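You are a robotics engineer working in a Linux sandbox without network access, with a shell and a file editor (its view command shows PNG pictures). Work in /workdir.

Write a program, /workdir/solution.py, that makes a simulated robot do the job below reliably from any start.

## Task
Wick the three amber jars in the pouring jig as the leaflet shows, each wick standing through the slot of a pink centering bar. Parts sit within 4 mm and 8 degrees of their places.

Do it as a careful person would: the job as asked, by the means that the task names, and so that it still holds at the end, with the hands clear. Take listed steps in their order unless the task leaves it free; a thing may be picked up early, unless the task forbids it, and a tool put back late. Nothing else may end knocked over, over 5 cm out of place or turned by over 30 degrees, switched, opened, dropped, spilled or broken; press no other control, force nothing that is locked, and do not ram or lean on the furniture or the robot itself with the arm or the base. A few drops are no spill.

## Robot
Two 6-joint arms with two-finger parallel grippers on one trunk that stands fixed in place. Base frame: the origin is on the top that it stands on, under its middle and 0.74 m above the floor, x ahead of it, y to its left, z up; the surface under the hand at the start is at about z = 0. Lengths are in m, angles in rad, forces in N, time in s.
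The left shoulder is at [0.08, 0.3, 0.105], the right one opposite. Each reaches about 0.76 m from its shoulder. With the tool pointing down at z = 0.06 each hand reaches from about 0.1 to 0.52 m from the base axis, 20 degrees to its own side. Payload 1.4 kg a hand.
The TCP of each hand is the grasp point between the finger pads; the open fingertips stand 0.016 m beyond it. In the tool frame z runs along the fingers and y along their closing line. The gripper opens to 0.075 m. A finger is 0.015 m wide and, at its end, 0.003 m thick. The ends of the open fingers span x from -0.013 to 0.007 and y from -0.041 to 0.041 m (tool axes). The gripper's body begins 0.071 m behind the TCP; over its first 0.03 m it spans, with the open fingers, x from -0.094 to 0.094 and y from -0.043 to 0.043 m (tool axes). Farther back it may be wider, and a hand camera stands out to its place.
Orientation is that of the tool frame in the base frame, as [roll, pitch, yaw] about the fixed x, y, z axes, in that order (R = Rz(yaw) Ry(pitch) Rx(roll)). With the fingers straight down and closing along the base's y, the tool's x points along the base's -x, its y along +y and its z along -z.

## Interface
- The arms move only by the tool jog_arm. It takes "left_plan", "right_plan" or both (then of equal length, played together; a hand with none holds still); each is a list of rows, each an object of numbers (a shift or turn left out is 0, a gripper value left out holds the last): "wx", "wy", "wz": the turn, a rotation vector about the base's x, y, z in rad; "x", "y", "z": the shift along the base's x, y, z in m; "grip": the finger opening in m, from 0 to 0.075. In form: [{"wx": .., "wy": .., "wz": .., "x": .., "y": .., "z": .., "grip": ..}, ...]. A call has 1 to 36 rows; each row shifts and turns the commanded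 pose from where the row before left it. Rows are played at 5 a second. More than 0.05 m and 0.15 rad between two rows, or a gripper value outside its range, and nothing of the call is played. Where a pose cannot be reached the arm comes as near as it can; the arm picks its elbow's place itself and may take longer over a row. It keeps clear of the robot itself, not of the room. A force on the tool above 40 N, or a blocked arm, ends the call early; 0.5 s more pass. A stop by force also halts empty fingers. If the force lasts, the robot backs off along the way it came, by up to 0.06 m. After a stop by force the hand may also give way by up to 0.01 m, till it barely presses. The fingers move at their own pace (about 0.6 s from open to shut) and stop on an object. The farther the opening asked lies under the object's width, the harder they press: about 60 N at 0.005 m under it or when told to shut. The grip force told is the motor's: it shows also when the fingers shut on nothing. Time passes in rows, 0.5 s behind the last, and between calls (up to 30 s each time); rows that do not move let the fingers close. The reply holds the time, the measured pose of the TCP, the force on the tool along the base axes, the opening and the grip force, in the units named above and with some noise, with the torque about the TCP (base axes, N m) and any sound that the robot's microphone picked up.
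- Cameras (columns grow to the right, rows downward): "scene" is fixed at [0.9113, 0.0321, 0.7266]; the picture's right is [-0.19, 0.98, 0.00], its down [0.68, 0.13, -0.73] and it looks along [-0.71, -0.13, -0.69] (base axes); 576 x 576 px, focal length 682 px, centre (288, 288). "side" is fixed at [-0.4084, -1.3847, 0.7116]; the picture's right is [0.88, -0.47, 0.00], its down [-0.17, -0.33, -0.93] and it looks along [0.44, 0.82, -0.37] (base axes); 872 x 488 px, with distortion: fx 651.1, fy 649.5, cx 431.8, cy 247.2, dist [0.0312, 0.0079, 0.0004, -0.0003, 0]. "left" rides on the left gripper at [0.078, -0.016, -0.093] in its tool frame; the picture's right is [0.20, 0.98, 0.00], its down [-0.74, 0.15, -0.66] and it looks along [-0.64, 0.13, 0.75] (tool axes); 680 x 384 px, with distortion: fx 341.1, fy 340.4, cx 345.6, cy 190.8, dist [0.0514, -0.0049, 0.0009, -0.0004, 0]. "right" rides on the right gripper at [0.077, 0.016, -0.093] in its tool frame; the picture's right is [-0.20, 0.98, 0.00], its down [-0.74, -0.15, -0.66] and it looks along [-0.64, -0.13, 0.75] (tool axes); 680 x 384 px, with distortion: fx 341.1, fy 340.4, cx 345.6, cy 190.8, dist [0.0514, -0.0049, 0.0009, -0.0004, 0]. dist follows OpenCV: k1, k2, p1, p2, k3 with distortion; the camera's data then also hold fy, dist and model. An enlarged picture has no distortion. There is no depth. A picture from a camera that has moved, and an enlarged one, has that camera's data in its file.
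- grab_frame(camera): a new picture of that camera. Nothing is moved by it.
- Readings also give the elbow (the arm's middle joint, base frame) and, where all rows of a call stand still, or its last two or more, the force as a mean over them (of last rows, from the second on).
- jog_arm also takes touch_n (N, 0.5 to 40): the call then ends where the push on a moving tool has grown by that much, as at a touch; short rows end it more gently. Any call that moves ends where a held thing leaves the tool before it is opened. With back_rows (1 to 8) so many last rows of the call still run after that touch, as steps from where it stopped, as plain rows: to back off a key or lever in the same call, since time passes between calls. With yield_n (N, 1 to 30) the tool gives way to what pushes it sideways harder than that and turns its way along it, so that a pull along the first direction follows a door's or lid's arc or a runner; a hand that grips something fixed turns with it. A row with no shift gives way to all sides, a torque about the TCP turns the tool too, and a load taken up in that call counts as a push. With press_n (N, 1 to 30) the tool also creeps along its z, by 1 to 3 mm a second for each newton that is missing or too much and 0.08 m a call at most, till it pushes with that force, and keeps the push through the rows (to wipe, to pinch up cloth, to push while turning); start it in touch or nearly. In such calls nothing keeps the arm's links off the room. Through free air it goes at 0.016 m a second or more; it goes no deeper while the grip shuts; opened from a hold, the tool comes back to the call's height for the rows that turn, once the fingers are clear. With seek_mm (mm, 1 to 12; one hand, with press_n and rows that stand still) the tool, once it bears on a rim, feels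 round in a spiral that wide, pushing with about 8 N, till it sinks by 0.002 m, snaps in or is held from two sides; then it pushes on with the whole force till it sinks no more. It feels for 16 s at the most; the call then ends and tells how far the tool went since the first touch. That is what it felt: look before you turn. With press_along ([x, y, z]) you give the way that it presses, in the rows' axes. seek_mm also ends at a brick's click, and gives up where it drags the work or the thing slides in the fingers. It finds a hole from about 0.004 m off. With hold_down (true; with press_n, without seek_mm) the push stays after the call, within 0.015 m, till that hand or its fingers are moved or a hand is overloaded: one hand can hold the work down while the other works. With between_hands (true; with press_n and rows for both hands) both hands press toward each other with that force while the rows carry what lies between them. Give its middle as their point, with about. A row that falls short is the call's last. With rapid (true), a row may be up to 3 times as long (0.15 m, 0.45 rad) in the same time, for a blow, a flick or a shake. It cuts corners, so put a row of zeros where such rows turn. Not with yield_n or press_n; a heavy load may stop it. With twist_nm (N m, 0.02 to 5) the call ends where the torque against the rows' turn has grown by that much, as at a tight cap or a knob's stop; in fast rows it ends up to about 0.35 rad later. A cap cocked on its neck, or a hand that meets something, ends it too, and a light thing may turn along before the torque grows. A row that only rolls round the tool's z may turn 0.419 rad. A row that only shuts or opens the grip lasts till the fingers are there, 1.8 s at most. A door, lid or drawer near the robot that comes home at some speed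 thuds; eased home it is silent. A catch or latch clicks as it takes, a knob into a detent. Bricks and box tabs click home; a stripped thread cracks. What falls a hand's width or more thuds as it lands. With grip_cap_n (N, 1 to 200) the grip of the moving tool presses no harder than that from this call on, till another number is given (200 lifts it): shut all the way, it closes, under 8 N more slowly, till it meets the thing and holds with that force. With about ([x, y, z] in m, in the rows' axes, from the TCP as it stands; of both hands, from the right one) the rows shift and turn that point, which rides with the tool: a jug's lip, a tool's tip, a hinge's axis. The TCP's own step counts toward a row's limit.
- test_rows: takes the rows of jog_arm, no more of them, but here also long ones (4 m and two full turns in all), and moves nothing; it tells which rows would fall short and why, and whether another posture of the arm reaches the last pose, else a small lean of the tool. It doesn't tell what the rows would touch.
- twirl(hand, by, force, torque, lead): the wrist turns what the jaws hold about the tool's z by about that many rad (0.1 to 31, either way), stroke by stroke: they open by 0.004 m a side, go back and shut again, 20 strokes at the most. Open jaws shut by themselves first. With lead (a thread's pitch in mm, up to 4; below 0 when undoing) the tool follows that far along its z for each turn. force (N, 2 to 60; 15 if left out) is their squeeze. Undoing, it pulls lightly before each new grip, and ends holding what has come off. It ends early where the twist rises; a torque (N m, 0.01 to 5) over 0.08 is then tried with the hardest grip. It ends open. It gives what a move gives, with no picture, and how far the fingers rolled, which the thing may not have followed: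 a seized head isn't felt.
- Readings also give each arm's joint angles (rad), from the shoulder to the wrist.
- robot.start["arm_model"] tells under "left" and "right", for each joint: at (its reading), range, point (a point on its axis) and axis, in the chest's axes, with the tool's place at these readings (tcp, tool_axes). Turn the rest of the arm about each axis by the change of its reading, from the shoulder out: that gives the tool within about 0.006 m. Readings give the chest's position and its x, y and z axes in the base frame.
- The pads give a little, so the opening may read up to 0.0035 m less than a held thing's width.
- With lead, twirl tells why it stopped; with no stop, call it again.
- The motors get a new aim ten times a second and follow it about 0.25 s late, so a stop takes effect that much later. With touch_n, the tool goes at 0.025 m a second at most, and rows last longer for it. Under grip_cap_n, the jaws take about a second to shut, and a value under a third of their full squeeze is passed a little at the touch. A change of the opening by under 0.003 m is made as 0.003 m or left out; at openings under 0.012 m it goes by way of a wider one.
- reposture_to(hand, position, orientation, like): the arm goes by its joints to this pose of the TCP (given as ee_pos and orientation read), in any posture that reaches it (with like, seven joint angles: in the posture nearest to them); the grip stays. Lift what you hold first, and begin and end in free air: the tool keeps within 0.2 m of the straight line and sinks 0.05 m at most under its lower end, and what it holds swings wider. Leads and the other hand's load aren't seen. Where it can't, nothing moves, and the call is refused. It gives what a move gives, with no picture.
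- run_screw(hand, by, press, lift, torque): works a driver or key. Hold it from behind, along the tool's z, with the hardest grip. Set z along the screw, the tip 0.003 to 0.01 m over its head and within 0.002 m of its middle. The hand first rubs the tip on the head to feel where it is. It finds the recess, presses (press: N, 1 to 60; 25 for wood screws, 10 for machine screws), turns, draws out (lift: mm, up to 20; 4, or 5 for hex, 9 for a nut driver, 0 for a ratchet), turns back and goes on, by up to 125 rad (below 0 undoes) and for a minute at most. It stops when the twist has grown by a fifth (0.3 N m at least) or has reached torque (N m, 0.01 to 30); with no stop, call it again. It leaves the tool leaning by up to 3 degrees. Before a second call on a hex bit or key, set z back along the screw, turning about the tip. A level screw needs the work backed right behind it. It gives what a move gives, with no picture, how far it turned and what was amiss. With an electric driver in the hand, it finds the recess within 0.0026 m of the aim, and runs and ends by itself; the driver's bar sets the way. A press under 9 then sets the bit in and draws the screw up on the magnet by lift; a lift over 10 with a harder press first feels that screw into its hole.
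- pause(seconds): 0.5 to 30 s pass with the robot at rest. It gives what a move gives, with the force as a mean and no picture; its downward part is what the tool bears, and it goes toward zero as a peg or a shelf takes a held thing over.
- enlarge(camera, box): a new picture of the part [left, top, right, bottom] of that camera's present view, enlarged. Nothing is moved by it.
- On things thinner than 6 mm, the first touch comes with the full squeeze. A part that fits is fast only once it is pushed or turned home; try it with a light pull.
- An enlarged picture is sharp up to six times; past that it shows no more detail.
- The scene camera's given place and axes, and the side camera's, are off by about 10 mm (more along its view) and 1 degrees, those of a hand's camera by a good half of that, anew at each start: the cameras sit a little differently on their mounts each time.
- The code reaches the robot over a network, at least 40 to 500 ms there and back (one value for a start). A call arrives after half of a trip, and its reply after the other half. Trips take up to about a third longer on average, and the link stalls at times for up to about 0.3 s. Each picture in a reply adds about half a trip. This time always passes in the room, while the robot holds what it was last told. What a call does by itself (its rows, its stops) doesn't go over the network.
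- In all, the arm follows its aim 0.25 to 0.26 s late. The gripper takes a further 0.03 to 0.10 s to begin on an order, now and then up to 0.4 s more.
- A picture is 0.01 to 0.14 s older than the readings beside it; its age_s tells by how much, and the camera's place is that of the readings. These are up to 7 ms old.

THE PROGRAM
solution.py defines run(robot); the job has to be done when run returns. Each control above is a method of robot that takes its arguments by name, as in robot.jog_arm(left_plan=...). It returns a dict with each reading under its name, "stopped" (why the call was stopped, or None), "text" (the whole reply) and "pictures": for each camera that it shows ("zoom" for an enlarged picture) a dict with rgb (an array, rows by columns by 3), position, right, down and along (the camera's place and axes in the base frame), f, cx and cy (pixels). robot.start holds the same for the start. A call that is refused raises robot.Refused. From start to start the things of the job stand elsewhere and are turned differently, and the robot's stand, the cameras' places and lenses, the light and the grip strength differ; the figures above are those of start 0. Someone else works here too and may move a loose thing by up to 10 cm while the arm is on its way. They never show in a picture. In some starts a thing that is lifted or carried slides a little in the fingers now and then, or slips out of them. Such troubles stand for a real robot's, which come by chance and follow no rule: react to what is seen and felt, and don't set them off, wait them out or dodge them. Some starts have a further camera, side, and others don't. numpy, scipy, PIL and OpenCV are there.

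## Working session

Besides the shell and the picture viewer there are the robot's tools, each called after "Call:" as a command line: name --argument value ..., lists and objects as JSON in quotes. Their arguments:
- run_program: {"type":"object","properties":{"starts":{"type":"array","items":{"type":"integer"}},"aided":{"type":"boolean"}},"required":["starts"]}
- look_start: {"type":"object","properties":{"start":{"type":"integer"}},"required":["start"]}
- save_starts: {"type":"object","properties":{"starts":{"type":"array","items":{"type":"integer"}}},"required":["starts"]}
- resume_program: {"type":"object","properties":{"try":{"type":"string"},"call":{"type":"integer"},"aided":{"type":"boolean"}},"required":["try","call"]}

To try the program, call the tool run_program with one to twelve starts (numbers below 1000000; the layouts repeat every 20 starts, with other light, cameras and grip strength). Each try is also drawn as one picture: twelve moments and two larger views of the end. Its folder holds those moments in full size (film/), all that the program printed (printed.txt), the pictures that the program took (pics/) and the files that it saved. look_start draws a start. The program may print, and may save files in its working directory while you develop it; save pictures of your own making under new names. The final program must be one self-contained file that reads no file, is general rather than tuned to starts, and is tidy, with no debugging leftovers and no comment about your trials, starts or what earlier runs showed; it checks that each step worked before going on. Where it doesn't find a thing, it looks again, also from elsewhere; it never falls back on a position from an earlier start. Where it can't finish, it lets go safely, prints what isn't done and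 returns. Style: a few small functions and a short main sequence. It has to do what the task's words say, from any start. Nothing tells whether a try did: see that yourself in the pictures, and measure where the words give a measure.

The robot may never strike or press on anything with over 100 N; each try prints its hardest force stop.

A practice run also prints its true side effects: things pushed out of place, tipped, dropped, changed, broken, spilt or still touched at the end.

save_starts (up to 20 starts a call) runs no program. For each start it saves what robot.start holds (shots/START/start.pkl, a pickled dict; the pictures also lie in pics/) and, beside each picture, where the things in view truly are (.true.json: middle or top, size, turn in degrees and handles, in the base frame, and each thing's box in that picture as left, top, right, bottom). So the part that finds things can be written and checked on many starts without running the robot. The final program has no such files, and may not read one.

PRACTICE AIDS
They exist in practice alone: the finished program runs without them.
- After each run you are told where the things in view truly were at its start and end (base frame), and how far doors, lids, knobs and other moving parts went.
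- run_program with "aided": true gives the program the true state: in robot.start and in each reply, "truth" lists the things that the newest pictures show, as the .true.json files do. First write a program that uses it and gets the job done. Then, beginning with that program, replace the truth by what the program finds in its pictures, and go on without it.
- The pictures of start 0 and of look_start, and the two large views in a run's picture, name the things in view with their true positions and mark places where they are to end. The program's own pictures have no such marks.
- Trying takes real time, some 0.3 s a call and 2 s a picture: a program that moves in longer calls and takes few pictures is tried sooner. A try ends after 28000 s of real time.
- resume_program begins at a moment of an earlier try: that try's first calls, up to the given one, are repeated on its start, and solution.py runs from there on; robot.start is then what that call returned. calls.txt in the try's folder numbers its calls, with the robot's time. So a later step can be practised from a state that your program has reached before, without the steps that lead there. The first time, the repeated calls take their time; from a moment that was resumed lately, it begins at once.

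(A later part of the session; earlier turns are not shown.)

```bash
cd /workdir; sed -n 900,1320p solution.py
```

```text
    total, count = np.zeros(len(points)), np.zeros(len(points))
    for view in views:
        seen, eye = np.flatnonzero(view.sees(points, others)), view.T[:3, 3]
        for body in alike:
            seen = seen[np.isinf(first_hit(eye, unit(points[seen] - eye), body, 2 * MM))]
        if len(seen):
            pixels, depth = view.project(points[seen])
            reach = 0.002 * view.focal[0] / np.median(depth)
            rgb, pixels = view.patch(pixels, 3 * reach + 4)
            fit = cv2.dilate(colour_map(rgb, colour), np.ones((2 * round(reach) + 1,) * 2))
            total[seen] += cv2.GaussianBlur(fit, (0, 0), reach / 2)[tuple(pixels.round().astype(int).T[::-1])]
            count[seen] += 1
    return total / (count + 0.3)


def guesses(colour, probes, middles, rest, views, others, count):
    """The likeliest poses by colour alone. A probe is a point and +1 or -1: whether it should have the colour."""
    alike = [body for body in others if {body.shape.colour, colour} <= {'amber', 'wick'}]
    middles = middles[votes(colour, middles + rest @ probes[0, :3], views, others, alike) > 0.2]
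    points = middles[:, None, None] + np.array([probes[:, :3] @ (turn @ rest).T for turn in HEADINGS])
    cells, which = np.unique((points.reshape(-1, 3) / 0.002).round().astype(int) @ [1 << 24, 1 << 12, 1],
                             return_index=True, return_inverse=True)[1:]
    fits = votes(colour, points.reshape(-1, 3)[cells], views, others, alike)[which].reshape(points.shape[:3])
    scores, found = fits ** (2 - probes[:, 3]) @ probes[:, 3] / np.sum(probes[:, 3] > 0), []
    while len(found) < count and scores.max(initial=0) > 0.2:
        i, k = np.unravel_index(scores.argmax(), scores.shape)
        found.append((scores[i, k], pose(middles[i], HEADINGS[k] @ rest)))
        scores[norm(middles - middles[i], axis=1) < 0.025] = 0
    return found


def find_jig(view):
    """How well the jig agrees with this one view, and its pose by that view."""
    spots = probes(box((44, -44, 128, -128), (0, 34, -34), (0,)) + box(POCKETS, (36, -36), (0,)),
                   box(range(-120, 121, 60), (65, -65), (-11,)) + box((155, -155), (25, -25), (-11,)))
    best = 0, None
    for _, T in guesses('wood', spots, SPOTS[::3] + JIG_TOP * Z, np.eye(3), [view], [], 4):
        foot = pose((BOARD_TOP - JIG_TOP) * Z, rot(np.pi * (T[0, 1] < 0) * Z))
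        jig = Body(T @ foot, JIG, spread(np.array([8, 8, 15]), 3.5))
        search(jig, [(view, jig)], [], [10, 7, 5, 3, 2])
        jig.prior = jig.local
        refine([jig], [(view, jig), (view, Body(np.eye(4), BOARD, parent=jig))], [jig], [6, 3, 2, 1])
        score, share = agreement([(view, jig)], [])
        best = max(best, (score * min(1, 1.5 * share), jig.T), key=lambda entry: entry[0])
    return best


def best_views(thing, views, others, count=4):
    """The views that show most of the thing, largest."""
    points = apply(thing.T, thing.shape.cloud)
    worth = [view.sees(points, others, thing).mean() ** 2 * np.sqrt(view.focal[0] / view.project(points)[1].mean())
             for view in views]
    return [views[i] for i in np.argsort(worth)[::-1][:count] if worth[i] > 0.15 * max(worth) + 1]


def fit_loosely(thing, views, others):
    """Fits a thing that may be some millimetres off; returns how well it then agrees."""
    pairs = [(view, thing) for view in best_views(thing, views, others)]
    search(thing, pairs, others, [5, 4, 3, 2, 1.5])
    thing.loosen(3)
    refine([thing], pairs, others, [3, 2, 1.5])
    return agreement(pairs, others, 3)[0]


def verdict(thing, pairs, others):
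    """How well a thing agrees; neither faint nor clear if it is hidden.

    The faint colours of glass are made up for, and bare edges count for less, but will do where sun bleaches a thing.
    """
    score, share = agreement(pairs, others)
    score = max(score * (1.4 if thing.kind is JARS else 1), agreement(pairs, others, coloured=False)[0] - 0.25)
    return np.interp(share, (0.01, 0.04), ((FAINT + CLEAR) / 2, score))


def absent(thing, views, others):
    """Whether some view looks at where the thing was, and none shows its colour there."""
    points = apply(thing.T, thing.kind.probes[thing.kind.probes[:, 3] > 0, :3])
    others = [other for other in others if other is not thing]
    views = [view for view in views if view.sees(points, others).mean() > 0.8]
    return max((votes(thing.shape.colour, points, [view], others).mean() for view in views), default=1) < 0.15


def candidates(cell, kind, T):
    """What a hint may stand for: colour does not tell every heading, nor whether it leans on the board's edge."""
    angles = (0, 180) if abs(T[2, 2]) < 0.5 else range(0, 180, 30) if kind is WICKS else (0,)
    around = np.array(ring(0.02 + np.abs(kind.shape.cloud[:, :2]).max(), 0))
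    heights = cell.ground(T[:3, 3] + around)
    downhill = unit((heights.max() - heights) @ around)
    for R in (rot(angle * DEG * Z) @ T[:3, :3] for angle in angles):
        for height in np.unique(heights[heights < JIG_TOP] if heights.min() < JIG_TOP else heights):
            yield Thing(kind, kind.resting(R, T[:3, 3], lambda points: height), True)
        for tilt in (11, 22) if np.ptp(heights) and kind is not WICKS else ():
            yield Thing(kind, kind.resting(rot(np.cross(Z, downhill) * tilt * DEG) @ R, T[:3, 3], cell.ground), False)


def plausibility(cell, thing):
    """Favours things that stand upright and level, and that neither float nor sink in."""
    points = apply(thing.T, thing.shape.cloud)
    off = points[:, 2].min() - cell.ground(thing.T[None, :3, 3] if thing.level else points).min()
    return 0.03 * thing.level - 0.05 * (not thing.upright) - 25 * max(0, abs(off) - 0.002)


def identify(cell, kind, hints, views):
    """The thing that fits best near the hinted poses, after its score."""
    return max(((fit_loosely(thing, views, cell.solids()) + plausibility(cell, thing), thing)
                for T in hints for thing in candidates(cell, kind, T)), key=lambda entry: entry[0])


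def find_in_places(cell, kind, views):
    """Adds the things of a kind that stand in their places and are not known yet."""
    for place in cell.places(kind):
        lacking = [other for other in KINDS if all(thing.kind is not other for thing in cell.at(place))]
        if len(cell.all(kind)) < 3 and lacking[:1] == [kind]:
            thing = Thing(kind, place, True)
            if fit_loosely(thing, views, cell.solids()) > CLEAR and norm((thing.T - place)[:2, 3]) < 0.018:
                cell.things.append(thing)


def find(cell, kind, views, spots):
    """Adds the loose things of a kind that the views show at the spots and that are not known yet."""
    free = lambda T: all(other.shape.distance(apply(inv(other.T), T[:3, 3])) > 0.004 for other in cell.things)
    missing, ground, hints, found = 3 - len(cell.all(kind)), cell.ground(spots), [], []
    for rest, height in itertools.product(kind.rests, np.unique(ground)) if missing else []:
        middles = spots[ground == height] + (height - (kind.shape.cloud @ rest[2]).min()) * Z
        hints += guesses(kind.shape.colour, kind.probes, middles, rest, views, cell.solids(), 5)
    hints.sort(key=lambda hint: -hint[0])
    for _ in range(missing + 3):
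        hints = [hint for hint in hints if free(hint[1])]
        if not hints or sum(worth > 1.8 * hints[0][0] for worth, _ in found) >= missing:
            break
        near = [norm((T - hints[0][1])[:2, 3]) < 0.025 for _, T in hints]
        poses = {round(T[2, 2], 1): T for (vote, T), here in zip(hints[::-1], near[::-1])
                 if here and vote > 0.7 * hints[0][0]}
        score, thing = identify(cell, kind, poses.values(), views)
        thing.sure |= thing.upright and not cell.doubted
        if score + 0.5 * max(0, hints[0][0] - 0.6) > FAINT and free(thing.T):
            cell.things.append(thing)
            found.append((score * hints[0][0] * (3 if thing.upright else 2) * 0.7 ** cell.doubts(thing), thing))
        hints = [hint for hint, here in zip(hints, near) if not here]
    for _, thing in sorted(found, key=lambda entry: -entry[0])[missing:]:
        cell.things.remove(thing)


def find_all(cell, views, spots):
    for kind in KINDS:
        find_in_places(cell, kind, views)
        find(cell, kind, views, spots)


# ---------------------------------------------------------------- the workplace

def zoom_box(lens, T, points):
    """A box round the points in the picture of a camera at this pose; None if they are out of it."""
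    local = apply(inv(T), points)
    flat = local[:, :2] / np.maximum(local[:, 2:], 1e-3)
    flat = flat * (1 + lens.get('dist', [0])[0] * np.minimum(np.sum(flat ** 2, 1, keepdims=True), 2))
    pixels, size = flat * lens['f'] + (lens['cx'], lens['cy']), np.array(lens['rgb'].shape[1::-1])
    middle = (pixels.min(0) + pixels.max(0)) / 2
    half = size / 2 * np.clip(np.max((np.ptp(pixels, axis=0) + 16) / size), 1 / 5, 1)
    if np.all((middle > 0) & (middle < size)):
        middle = np.clip(middle, half, size - half)
        return [round(edge) for edge in np.r_[middle - half, middle + half]]


class Cell:
    """The robot, and what it knows of the things before it. The jig fixes the frame."""

    def __init__(self, robot):
        self.robot, self.jig, self.surveys = robot, None, 0
        self.things, self.ghosts, self.doubted, self.shunned, self.spared = [], [], [], [], [-X]
        self.arms = [Arm(self, side, robot.start) for side in ('left', 'right')]
        self.cameras, self.greys, self.aim = list(self.arms), defaultdict(list), np.eye(4)
        self.lens = robot.start['pictures']['scene']
        self.scene = Body(camera_pose(self.lens), cov=spread(12, 1))
        self.trunk = Body(np.eye(4), TRUNK)
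        self.fixed, self.leaflet = [self.trunk], []

    def all(self, kind):
        return [thing for thing in self.things if thing.kind is kind]

    def solids(self):
        return self.fixed + self.things

    def ground(self, points):
        """The height of the table, the board or the jig at these points."""
        return np.max([np.where(body.shape.distance(apply(inv(body.T), points * (X + Y) + (top - MM) * Z)) < 0, top, 0)
                       for body, top in ((self.board, BOARD_TOP), (self.jig, JIG_TOP))], 0)

    def places(self, kind):
        return [self.jig.T @ pose((x * MM, 0, kind.seat)) for x in POCKETS]

    def at(self, place):
        """The things that stand in or over the same pocket."""
        return [thing for thing in self.things if thing.parent is None and norm((thing.T - place)[:2, 3]) < 0.02]

    def over(self, place):
        """The things that reach over the pocket with any part."""
        return [thing for thing in self.things
                if norm((apply(thing.T, thing.shape.cloud) - place[:3, 3])[:, :2], axis=1).min() < 0.03]

    def forget(self, thing):
        """Gives up a thing that may not be where it was thought to be; the hands avoid it till the next search."""
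        self.things.remove(thing)
        self.ghosts += [] if thing.parent else [thing]
        self.doubted.append(thing.T[:3, 3])

    def doubts(self, thing):
        """How often a thing was given up at this spot."""
        return sum(norm((spot - thing.T[:3, 3])[:2]) < 0.015 for spot in self.doubted)

    def robot_parts(self, arms):
        return [part for arm in arms for part in arm.parts(arm.hand, arm.gap) + arm.links(arm.q) + [arm.shoulder]]

    def obstacles(self, arm, but):
        """All that the arm's hand must keep clear of, but for the things named."""
        robot = self.robot_parts([other for other in self.arms if other is not arm]) + [arm.shoulder]
        return [body for body in self.solids() + self.ghosts + self.leaflet if body not in but] + robot

    def view(self, arm=None, focus=None):
        """A new picture from an arm's camera or the scene's; with a focus, enlarged round those points if they show."""
        name, lens, parent, mount = (arm.side, arm.lens, arm.hand, arm.mount) if arm else \
            ('scene', self.lens, self.scene, np.eye(4))
        blockers = self.robot_parts([other for other in self.arms if other is not arm])
        blockers += arm.parts(arm.hand, arm.gap)[:3] if arm else []
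        if focus is None:
            picture = self.robot.grab_frame(camera=name)['pictures'][name]
        else:
            box = zoom_box(lens, parent.T @ mount, focus)
            if not box or View(lens, mount, parent, blockers).sees(focus, self.leaflet).mean() < 0.2:
                return None
            picture = self.robot.enlarge(camera=name, box=box)['pictures']['zoom']
        return self.balanced(View(picture, mount, parent, blockers), self.greys[name])

    def balanced(self, view, greys):
        """Takes the colour cast out of a view, by how the grey board looks to its camera."""
        if self.jig and len(greys) < 9:
            points = apply(self.jig.T, np.array(box(range(-220, 221, 20), range(70, 190, 15), (0,))) * MM)
            columns, rows = view.project(points[view.sees(points, self.solids())])[0].astype(int).T
            greys += [np.median(view.image[rows, columns], 0) + 1] if len(rows) > 60 else []
        if greys:
            grey = np.median(greys, 0)
            view.white = 255 * np.clip(grey / grey.max(), 0.75, 1)
        return view

    def calibrate(self, arm):
        """Finds where the arm's camera sits, from the fingers in its pictures."""
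        mount, pairs = Body(arm.mount, cov=spread(np.array([4.5, 4.5, 9]), 0.4)), []
        for gap in (0.03, OPEN):
            arm.grip(gap)
            view = View(self.robot.grab_frame(camera=arm.side)['pictures'][arm.side], np.eye(4), mount)
            pairs += [(view, finger) for finger in arm.parts(None, arm.gap)[:2]]
        search(mount, pairs, [], [5, 4, 3, 2, 1.5, 1, 1])
        refine([mount], pairs, [], [2, 1, 1])
        arm.mount = mount.T

    def anchor(self, view):
        """Looks for the jig in a view. The first to show it fixes the frame; the scene camera is set right by it."""
        score, T = find_jig(view)
        if score < 0.42:
            return False
        first = not self.jig
        if first:
            self.jig = Body(pose((*T[:2, 3], BOARD_TOP), rot(np.arctan2(T[1, 0], T[0, 0]) * Z)), JIG)
            self.board, self.leaflet = Body(self.jig.T, BOARD), [Body(self.jig.T, LEAFLET)]
            self.fixed += [self.jig, self.board]
        if view.parent is self.scene:
            self.scene.local = self.jig.T @ inv(T) @ self.scene.T
            self.scene.prior = self.scene.prior if first else self.scene.local
            refine([self.scene], [(view, self.jig), (view, self.board)], self.solids(), [2, 1])
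            self.scene.expect(self.scene.T, self.scene.doubt + spread(0.2, 0.02))
            self.cameras.append(None)
        return True

    def overview(self):
        """The scene camera's view in a list, which is empty while that camera cannot be set right."""
        view = self.view()
        return [view] if None in self.cameras or self.anchor(view) else []

    def fix(self, arm, view, q):
        """Corrects the arm by the jig and the board in a view taken at these joint angles; tells whether they showed.

        While the arm may still be far off, only a fit of the pockets' rims is believed.
        """
        hand, pairs, known = view.parent, [(view, self.jig), (view, self.board)], arm.fixes >= 3
        hand.expect(*arm.chain.predict(q)[:2])
        best = 0.2, hand.prior, None
        for spans in ([], [5, 3, 2], [12, 9, 7, 5, 3, 2], [20, 16, 12, 9, 7, 5, 3, 2]):
            hand.local = hand.prior
            search(hand, pairs[:1], self.solids(), spans)
            refine([hand], pairs, self.solids(), [5, 3, 2, 1])
            rims, share = agreement(pairs[:1], self.solids(), outlines=False)
            score = max(rims - 0.1, known and agreement(pairs[:1], self.solids())[0])
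            if score > best[0] + 0.02 and share > 0.15 and hand.surprise() < 40:
                best = score, hand.local, hand.doubt
            if best[0] > 0.45 or known and len(spans) > 3:
                break
        _, hand.local, hand.doubt = best
        if hand.doubt is None:
            return False
        arm.chain.learn(q, hand)
        arm.fixes += 1
        arm.renew()
        return True

    def station(self, arm):
        """Where an idle arm waits, its camera looking at the jig from a little before its line."""
        return arm.lookout(self.jig.T[0, 3] + 0.15, arm.sign * self.jig.T[1, 3] + 0.28, -80, 35, 0.17)

    def outlooks(self, arm):
        """Poses from which the arm's camera sees the jig and the table round it; others at each survey."""
        x, y, swing = self.jig.T[0, 3], arm.sign * self.jig.T[1, 3], (0, 1, -1)[self.surveys % 3]
        return [arm.lookout(x - 0.06, y + 0.05, -15 + 25 * swing, 0, 0.18),
                arm.lookout(x + 0.15, y + 0.1, -125, 5 - 15 * swing, 0.18),
                arm.lookout(0.21 + 0.03 * swing, 0.15, 25 + 20 * swing, 0),
                arm.lookout(0.22 - 0.04 * swing, 0.43, -90, 0), self.station(arm)]

    def start(self):
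        """Raises the arms, calibrates their cameras and finds the jig."""
        first = View(self.lens, np.eye(4), self.scene, self.robot_parts(self.arms))
        for arm in self.arms:
            arm.travel(arm.lookout(0.24, 0.24, -80, 15, 0.21), 0.2)
        for arm in self.arms:
            self.calibrate(arm)
        found = self.anchor(self.view()) or self.anchor(first)
        for x, y, heading in ((0.3, 0.42, -60), (0.15, 0.5, 20), (0.2, 0.17, -30)):
            if not found:
                for arm in self.arms:
                    arm.travel(arm.lookout(x, y, heading, 10, 0.21), 0.2)
                found = any(self.anchor(self.view(arm)) for arm in (None, *self.arms))
        if not found:
            raise Trouble('the jig is not to be seen')

    def survey(self):
        """Looks over the table with every camera."""
        views, unfixed = [], []
        for arm in self.arms:
            for T in self.outlooks(arm):
                arm.travel(arm.reachable(T), 0.17)
                views.append(self.view(arm))
                if not self.fix(arm, views[-1], arm.q):
                    unfixed.append((arm, views[-1], arm.q))
        for arm, view, q in unfixed:
            self.fix(arm, view, q)
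        self.trunk.local = pose(np.mean([arm.chain.errors[6:9] for arm in self.arms], 0) * (X + Y))
        self.surveys += 1
        if min(arm.fixes for arm in self.arms) < 2:
            raise Trouble('a hand camera does not make out the jig')
        return views + self.overview()

    def park(self, arm):
        """Sends the arm to its station, unless it is there; returns the views that this gave."""
        if norm((arm.hand.T - self.station(arm))[:3, 3]) < 0.02:
            return []
        arm.travel(self.station(arm), 0.15)
        arm.grip(OPEN)
        return [self.refresh(arm)]

    def make_way(self, arm, poses):
        """Parks the other arm, or turns it aside if the hand would come near its station over these poses."""
        other, = set(self.arms) - {arm}
        station, aside = self.station(other), other.lookout(0.33, 0.5, -55, 35, 0.17)
        parked = other.parts(Body(station), OPEN) + other.links(other.chain.solve(station)[0][0])
        if min(arm.room(shifted(T, rise * Z), OPEN, parked) for T in poses for rise in (0.03, 0.08, 0.13)) > 0.025:
            self.park(other)
        elif norm((other.hand.T - aside)[:3, 3]) > 0.02:
            other.travel(aside, 0.15)

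    def refresh(self, arm):
        """Checks the arm's pose against the jig; returns the view."""
        view = self.view(arm)
        self.fix(arm, view, arm.q)
        view.parent = arm.hand
        return view

    def zooms(self, focus):
        """Enlarged views of the points from each camera that has them in sight."""
        return [view for view in (self.view(camera, focus) for camera in self.cameras) if view]

    def close_views(self, things):
        return self.zooms(np.vstack([apply(thing.T, 1.35 * thing.shape.cloud) for thing in things]))

    def look(self, arm, things):
        """Fits the cameras and the things to close pictures; returns how well each thing agrees with them."""
        views = self.close_views(things)
        own = {thing: [(view, thing) for view in views] for thing in things}
        for thing in things:
            seek(thing, own[thing], self.solids(), 8)
        eyes = [other.hand for other in self.arms] + [self.scene]
        pairs = list(itertools.product(views, things + [self.jig, self.board]))
        refine(eyes + things, pairs, self.solids(), [3, 2, 1.5, 1])
        scores = [verdict(thing, own[thing], self.solids()) for thing in things]
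        if min(scores) > CLEAR:
            arm.chain.learn(arm.q, arm.hand)
        self.scene.local = self.scene.prior
        for other in self.arms:
            other.renew()
        return scores


# ---------------------------------------------------------------- planning

BACK, HOVER, RELEASE, GRAZE = 0.045, 0.009, 0.011, -0.002
Move = namedtuple('Move', 'cost arm thing grasp take goal entry')
NO_MOVE = Move(np.inf, *[None] * 6)


def backed(T, distance=BACK):
    """The tool's pose drawn back along the fingers."""
    return T @ pose(-distance * Z)


def least_room(cell, arm, ways, gap, obstacles):
    """The hand's clearance at its poses and well above them. The leaflet's shape is ample, so it counts for less."""
    room = min(arm.room(shifted(ways[1], 0.07 * Z), gap, obstacles + cell.leaflet) - 0.004,
               *(arm.room(T, gap, obstacles) for T in ways))
    leaflet = min(arm.room(T, gap, cell.leaflet) for T in ways)
    return min(room, max(leaflet, leaflet / 6))


def easiest(cell, arm, takes, rise, but):
    """Of tool poses the one that the arm takes best, also drawn back and raised: its cost and index.
```

```bash
cd /workdir; sed -n 1320,1720p solution.py
```

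```text
    """Of tool poses the one that the arm takes best, also drawn back and raised: its cost and index.

    At a high cost the hand may graze something, as a fingertip does that slides over the board's edge.
    """
    costs, poses, gaps = map(np.array, zip(*takes))
    ways = np.array([poses, poses @ backed(np.eye(4)), pose(rise * Z) @ poses])
    q, margin = arm.chain.solve(ways)
    margin, reach = margin.reshape(3, -1).min(0), norm(poses[:, :2, 3] - arm.shoulder.T[:2, 3], axis=1)
    costs = costs + 0.15 * q[:len(poses), 5] ** 2 + 3 * reach ** 2 + np.maximum(0, 2 - margin / (6 * DEG)) ** 2
    for failed in cell.shunned:
        costs += 5 * np.all(np.abs(ways - failed) < (0.2, 0.2, 0.2, 0.012), axis=(2, 3)).any(0)
    best, obstacles = (np.inf, 0), cell.obstacles(arm, but + cell.leaflet)
    for i in np.argsort(costs):
        if margin[i] > 2 * DEG and costs[i] < best[0] and arm.room(poses[i], gaps[i], []) > 0:
            room = least_room(cell, arm, ways[:, i], gaps[i], obstacles + arm.links(q[i])[:1])
            cost = costs[i] + max(0, 2 - room / 0.006) ** 2 + 10 * max(0, 1 - room / MM)
            if room > GRAZE and cost < best[0] and arm.may_go(poses[i], 0):
                best = min(best, (cost + 6 * (not arm.may_go(poses[i], 0.004)), i))
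    return best


def taking(cell, arm, thing, grasp, place):
    """The easiest way to take the thing by this grasp where it lies so, in the thing's frame."""
    takes = [Take(cost, turn @ T, gap) for turn in thing.kind.turns if (place @ turn @ grasp.T)[2, 2] < -0.25
             for cost, T, gap in grasp.takes]
    if not takes:
        return Take(np.inf, None, None)
    cost, i = easiest(cell, arm, [take._replace(T=place @ take.T) for take in takes], 0.02, [thing, *cell.at(place)])
    return takes[i]._replace(cost=cost)


def leaving(cell, arm, grasp, goals, entry, but):
    """The cost of bringing a part to the easiest of the goals (each after its own cost), and that goal."""
    takes = [Take(cost, goal @ grasp.T, grasp.width + RELEASE) for cost, goal in goals]
    cost, i = easiest(cell, arm, takes, entry + HOVER, but)
    return cost, goals[i][1]


def direct_moves(cell, kind, things, places):
    """For each thing and each place the easiest move between them."""
    table = [[NO_MOVE for _ in places] for _ in things]
    for arm, grasp in itertools.product(cell.arms, kind.grasps):
        takes = [taking(cell, arm, thing, grasp, thing.T) for thing in things]
        goals = [leaving(cell, arm, grasp, [(0, place @ turn) for turn in kind.turns], kind.entry, cell.at(place))
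                 for place in places]
        for (row, thing, take), (k, (cost, goal)) in itertools.product(zip(table, things, takes), enumerate(goals)):
            if take.cost + cost < row[k].cost:
                row[k] = Move(take.cost + cost, arm, thing, grasp, take, goal, kind.entry)
    return table


def righting(cell, thing, place):
    """What it would cost to stand the thing upright from this pose."""
    grasps = [grasp for grasp in thing.kind.helpers if thing.kind.stands(grasp)]
    return min(20, *(taking(cell, arm, thing, grasp, place).cost for arm in cell.arms for grasp in grasps))


def free_spots(cell, thing, radius):
    """Spots on the board before the jig with room for this radius, each after a cost for what lies near."""
    spots = apply(cell.jig.T, np.array(box(range(-200, 201, 50), (105, 150), (0,))) * MM)
    others = np.vstack([apply(other.T, other.shape.cloud) for other in cell.things if other is not thing] + cell.spared)
    rooms = norm(spots[:, None, :2] - others[:, :2], axis=2).min(1) - radius
    roomy = [i for i in np.argsort(-rooms) if rooms[i] >= min(0.012, rooms.max())]
    return [(max(0, 3 - rooms[i] / 0.012) ** 2, spots[i]) for i in roomy]


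def setting_down(cell, arm, thing, grasp):
    """The cost of setting the thing on a free spot, and the pose to leave it in."""
    standing = thing.kind.stands(grasp)
    goals = [(cost, thing.kind.resting(R @ grasp.down, spot, cell.ground))
             for cost, spot in free_spots(cell, thing, norm(thing.shape.cloud @ grasp.down[:2].T, axis=1).max())
             for R in HEADINGS[::2 if standing else 4]]
    if not standing:
        goals = [(cost + righting(cell, thing, goal), goal) for cost, goal in goals[:64] if goal[0, 2] < 0.3]
    return leaving(cell, arm, grasp, goals, 0, [thing])


def relay(cell, thing):
    """A move that sets the thing on a free spot, where it is easier to take."""
    best = NO_MOVE
    for grasp, arm in itertools.product(thing.kind.grasps + thing.kind.helpers, cell.arms):
        take = taking(cell, arm, thing, grasp, thing.T)
        if take.cost < best.cost:
            cost, goal = setting_down(cell, arm, thing, grasp)
            if take.cost + cost < best.cost:
                best = Move(take.cost + cost, arm, thing, grasp, take, goal, 0)
    return best


def cheapest(moves):
    return min(moves, key=lambda move: move.cost, default=NO_MOVE)


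def next_move(cell, kind, things, places):
    """The next move toward filling the places with the things; what lies in a place's way goes first."""
    for place in places:
        blocking = [thing for other in KINDS[KINDS.index(kind):] for thing in cell.over(place) if thing.kind is other]
        if blocking:
            if len(blocking) > 1 or blocking[0].kind is not kind:
                return relay(cell, blocking[-1])
            things, places = blocking, [place]
            break
    table = direct_moves(cell, kind, things, places)
    pairings = [[row[k] for row, k in zip(table, order)] for order in itertools.permutations(range(len(places)))]
    move = cheapest(min(pairings, key=lambda moves: sum(min(move.cost, 30) for move in moves)))
    if move.cost < 20:
        return move
    return cheapest([move._replace(cost=move.cost - 15)] + [relay(cell, thing) for thing in things])


def clearing(cell, kind, things, places):
    """A move that takes a loose neighbour out of the room that the hand needs for one of the things."""
    known = cell.things
    loose = [other for other in known if other not in things and cell.ground(other.T[None, :3, 3]) < JIG_TOP]
    cell.things = [thing for thing in known if thing not in loose]
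    cost, arm, thing, _, take, _, _ = next_move(cell, kind, things, places)
    cell.things = known
    if np.isinf(cost):
        return NO_MOVE
    hand = [part for T in (take.T, backed(take.T)) for part in arm.parts(Body(thing.T @ T), take.gap)]
    points = np.vstack([apply(part.T, part.shape.cloud) for part in hand])
    cell.spared = [points[points[:, 2] < 0.12]]
    near = [other for other in loose if clearance(hand, [other]) < min(0.008, clearance(hand, []))]
    move = cheapest(relay(cell, other) for other in near)
    cell.spared = [-X]
    return move._replace(cost=cost + 10) if np.isfinite(move.cost) else move


def plan(cell, kind, things, places):
    """The next move. Where there is none, the things are given up, so that they are looked for anew."""
    if not things:
        raise Trouble(f'a {kind.name} is not to be seen')
    move = next_move(cell, kind, things, places)
    if move.cost > 25:
        move = cheapest([move, clearing(cell, kind, things, places)])
    if np.isinf(move.cost):
        for thing in things:
            cell.forget(thing)
        raise Trouble(f'no {kind.name} can be taken where it lies')
    return move


# ---------------------------------------------------------------- handling

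TIPPING = [pose(np.array((x, 0, z)) * MM) @ turned((0, tilt, 0))
           for x, z, tilt in ((2, 11, -7), (2, 5.2, -7), (-3, 5.2, -7), (-3, 0, 0), (0, 0, 0))]


def sight(cell, arm, thing, mm):
    """Measures a resting thing anew. A fainter fit will do where it was just set in, or was lost and found again."""
    thing.loosen(mm)
    if cell.look(arm, [thing])[0] < (FAINT if mm < 2 or cell.doubts(thing) else CLEAR):
        cell.forget(thing)
        raise Trouble(f'a {thing.kind.name} is not where it was')


def approach(cell, move):
    """Brings the open fingers over the part, and looks whether all still lies where it did."""
    arm, thing = move.arm, move.thing
    cell.make_way(arm, [thing.T @ move.take.T, move.goal @ move.grasp.T])
    arm.grip(move.take.gap)
    arm.travel(backed(thing.T @ move.take.T), 0.13)
    views = [cell.refresh(arm), *cell.overview()]
    for other in [other for other in cell.things if absent(other, views, cell.solids())]:
        if absent(other, cell.close_views([other]), cell.solids()):
            sight(cell, arm, other, 4)
    sight(cell, arm, thing, 4)
    arm.settle(backed(thing.T @ move.take.T, BACK - 0.008), 1.5 * MM)
    sight(cell, arm, thing, 2)


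def let_go(arm, gap):
    """Opens the fingers and draws them back."""
    if arm.load:
        arm.load.loosen(2)
        arm.load = None
    arm.grip(min(OPEN, gap))
    arm.step(backed(arm.hand.T, 0.012))
    arm.step(arm.reachable(backed(arm.hand.T, BACK - 0.012)), 0.012)


def pick(cell, move):
    """Grips the part and lifts it clear of what it stood on or in."""
    arm, thing, grasp = move.arm, move.thing, move.grasp
    holders = [place for place in cell.places(thing.kind) if thing in cell.at(place)]
    rise = max([0.01] + [(place - thing.T)[2, 3] + thing.kind.entry + HOVER for place in holders])
    if arm.advance(thing.T @ move.take.T, 0.008) < 0.004:
        arm.grip(0)
    if not arm.holds(grasp):
        let_go(arm, move.take.gap)
        cell.forget(thing)
        raise Trouble(f'the fingers did not get a {thing.kind.name}')
    arm.load, thing.grasp = thing, grasp
    thing.grip(arm, inv(grasp.T), 3)
    arm.step(arm.reachable(shifted(arm.hand.T, rise * Z)))


def threaded(cell, move):
    """The wick that the move brings a bar down on, in a list that is empty for other moves."""
    return [thing for thing in cell.at(move.goal) if thing.kind is WICKS and move.thing.kind is BARS and move.entry]


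def line_up(cell, move, slid):
    """Holds the part just over its goal, a bar over the tip of a wick that may have slid (mm); returns that pose."""
    arm, thing, unclear = move.arm, move.thing, []
    things = [thing] + (cell.at(move.goal) if move.entry else [])
    over = shifted(move.goal, (move.entry + HOVER) * Z)
    arm.travel(shifted(over, 0.003 * Z) @ inv(thing.local))
    cell.make_way(arm, [move.goal @ move.grasp.T])
    cell.refresh(arm)
    for mm in (3, 1.5, 1, 1):
        thing.grip(arm, thing.local, mm)
        for below in things[1:]:
            below.stay(4 if below in unclear else slid)
        unclear = [other for other, score in zip(things, cell.look(arm, things)) if score < FAINT]
        if thing in unclear:
            raise Trouble(f'the {thing.kind.name} does not sit in the fingers as it was gripped')
        for wick in threaded(cell, move):
            over[:2, 3] = apply(wick.T, 0.046 * Z)[:2]
        if mm < 3 and not unclear and norm((over - thing.T)[:2, 3]) < 1.2 * MM:
            break
        arm.settle(over @ inv(thing.local))
    if unclear:
        cell.forget(unclear[0])
        raise Trouble(f'a {unclear[0].kind.name} does not show in its place')
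    return over


def way_down(move, over):
    """The part's poses down to the goal. A bar is threaded on the wick, then tipped into the jar one end first."""
    if move.thing.kind is BARS and move.entry:
        return [shifted(over, -0.02 * Z), *(move.goal @ TIPPING)]
    return [move.goal]


def is_open(arm, jar):
    """Feels with the shut fingertips whether a standing jar is open at the top."""
    above = pose(jar.T[:3, 3] + 0.058 * Z, tool_down(arm.bearing(jar.T[:3, 3]), 10 * DEG))
    arm.travel(above)
    arm.grip(0.004)
    short = arm.advance(shifted(above, -0.026 * Z))
    arm.step(above)
    return short < 0.005


def lower(cell, move):
    """Brings the part down to its goal; where it is held up, backs out and lines it up again."""
    arm, thing = move.arm, move.thing
    for slack, slid in zip((1.6 * MM, 2 * MM, 4 * MM) if move.entry else (6 * MM,) * 2, (0.4, 1.5, 2)):
        way, mark, start = way_down(move, line_up(cell, move, slid)), len(arm.trail), arm.reading
        if all(arm.advance(T @ inv(thing.local), 0.004) < 0.006 for T in way) and (thing.T - move.goal)[2, 3] < slack:
            return arm.ease(mark, start)
        arm.retrace(mark)
    for wick in threaded(cell, move):
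        wick.pushed = True
    raise Trouble(f'the {thing.kind.name} does not go down')


def put(cell, move):
    """Sets the part down, lets go of it and looks how it stands. A bar's slot has drawn its wick to the middle."""
    arm, thing = move.arm, move.thing
    lower(cell, move)
    let_go(arm, move.grasp.width + RELEASE)
    if not move.entry:
        thing.local = thing.kind.resting(thing.kind.settled(thing.T[:3, :3]), thing.T[:3, 3], cell.ground)
    thing.level, thing.pushed, thing.seatings = True, False, thing.seatings + bool(move.entry)
    sight(cell, arm, thing, 1.5 if move.entry else 7)
    for wick in threaded(cell, move):
        wick.local = shifted(move.goal, (WICKS.seat - BARS.seat) * Z)
        sight(cell, arm, wick, 2)
    if thing.upright and not thing.sure:
        thing.local, thing.sure = thing.T @ turned((0 if is_open(arm, thing) else 180, 0, 0)), True
    cell.park(arm)


def unload(cell):
    """Sets down whatever a hand still holds: on a free spot or, with no way there, right below."""
    for arm in [arm for arm in cell.arms if arm.load]:
        thing = arm.load
        goal = setting_down(cell, arm, thing, thing.grasp)[1]
        try:
            arm.travel(shifted(goal, 0.02 * Z) @ inv(thing.local))
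        except Trouble:
            if not arm.load:
                raise
            cell.shunned.append(arm.hand.T)
            goal = thing.kind.resting(thing.T[:3, :3], thing.T[:3, 3], cell.ground)
        arm.advance(goal @ inv(thing.local))
        let_go(arm, thing.grasp.width + RELEASE)
        cell.forget(thing)


# ---------------------------------------------------------------- the job

def misfit(thing, place):
    """How far a thing is from a place, as a share of what is allowed; its height and its angle count for more."""
    off = inv(place) @ thing.T
    tilt = np.arccos(np.clip(off[2, 2], -1, 1))
    turn = 0 if thing.kind is JARS else np.arcsin(min(1, abs(off[1, 0])))
    return max(norm(off[:3, 3] * (1, 1, 1.3)) / 0.004, 1.3 * np.hypot(tilt, turn) / (8 * DEG))


def seated(thing, place):
    """Whether it is well within what is allowed; once it has been set in again, less to spare will do."""
    return not thing.pushed and misfit(thing, place) < 0.6 + 0.15 * np.clip(thing.seatings, 1, 3)


def pending(cell, kind):
    """The things of a kind that are not in a place, and the places that lack one."""
    things, places = cell.all(kind), cell.places(kind)
    return ([thing for thing in things if not any(seated(thing, place) for place in places)],
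            [place for place in places if not any(seated(thing, place) for thing in things)])


def take_stock(cell, near):
    """Looks for the things that are not accounted for: near where they were given up, then all over the table."""
    views = [cell.refresh(arm) for arm in cell.arms] if near else []
    for arm in cell.arms if cell.surveys else []:
        views += cell.park(arm)
    if near:
        around = cell.doubted[-1] * (X + Y) + np.array(ring(0.11, 0.01, 8) + ring(0.09, 0.09, 8))
        views += cell.overview() + cell.zooms(around)
        spots = SPOTS[norm(SPOTS[:, None, :2] - np.array(cell.doubted)[-3:, :2], axis=2).min(1) < 0.13]
        find_all(cell, views, spots)
    if len(cell.things) < 9:
        find_all(cell, views + cell.survey(), SPOTS)
    cell.ghosts.clear()


def inspect(cell):
    """Measures everything once more, with the hands clear."""
    for arm in cell.arms:
        cell.park(arm)
    for place in cell.places(JARS):
        things = cell.at(place)
        for thing in things:
            thing.loosen(1)
        for thing, score in zip(things, cell.look(cell.arms[0], things)):
            if score < CLEAR:
                cell.forget(thing)
                raise Trouble(f'a {thing.kind.name} does not show in its place')


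def next_kind(cell):
    return next((kind for kind in KINDS if pending(cell, kind)[1]), None)


def proceed(cell, failures):
    """Makes the next move of the job, from what is seen now: jars first, then wicks, then bars."""
    unload(cell)
    if len(cell.things) < 9 and (failures or cell.surveys < 3):
        take_stock(cell, near=bool(cell.doubted) and failures < 3)
    kind = next_kind(cell)
    if kind:
        move = plan(cell, kind, *pending(cell, kind))
        approach(cell, move)
        pick(cell, move)
        put(cell, move)
    if not next_kind(cell):
        inspect(cell)


def withdraw(cell):
    """Leaves the hands empty and clear of the work."""
    unload(cell)
    for arm in cell.arms:
        cell.park(arm)


def attempt(step, cell, *arguments):
    """Runs a step and tells whether it went through; the pose that it failed at is shunned from then on."""
    try:
        step(cell, *arguments)
        return True
    except (Trouble, cell.robot.Refused) as trouble:
        print('Trouble:', trouble)
        cell.shunned.append(cell.aim)
        return False


def work(cell):
    """Goes on till the job is done or too many moves in a row have failed."""
    failures = 0
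    for _ in range(50):
        failures = 0 if attempt(proceed, cell, failures) else failures + 1
        if failures > 7 or not failures and not next_kind(cell):
            break
    any(attempt(withdraw, cell) for _ in range(3))


def report(cell):
    for kind in KINDS:
        left = len(pending(cell, kind)[1]) if cell.jig else 3
        print(f'Not done: {left} of the 3 {kind.name}s not in place.' if left else f'All {kind.name}s are in place.')


def run(robot):
    cell = Cell(robot)
    if attempt(Cell.start, cell):
        work(cell)
    report(cell)
```

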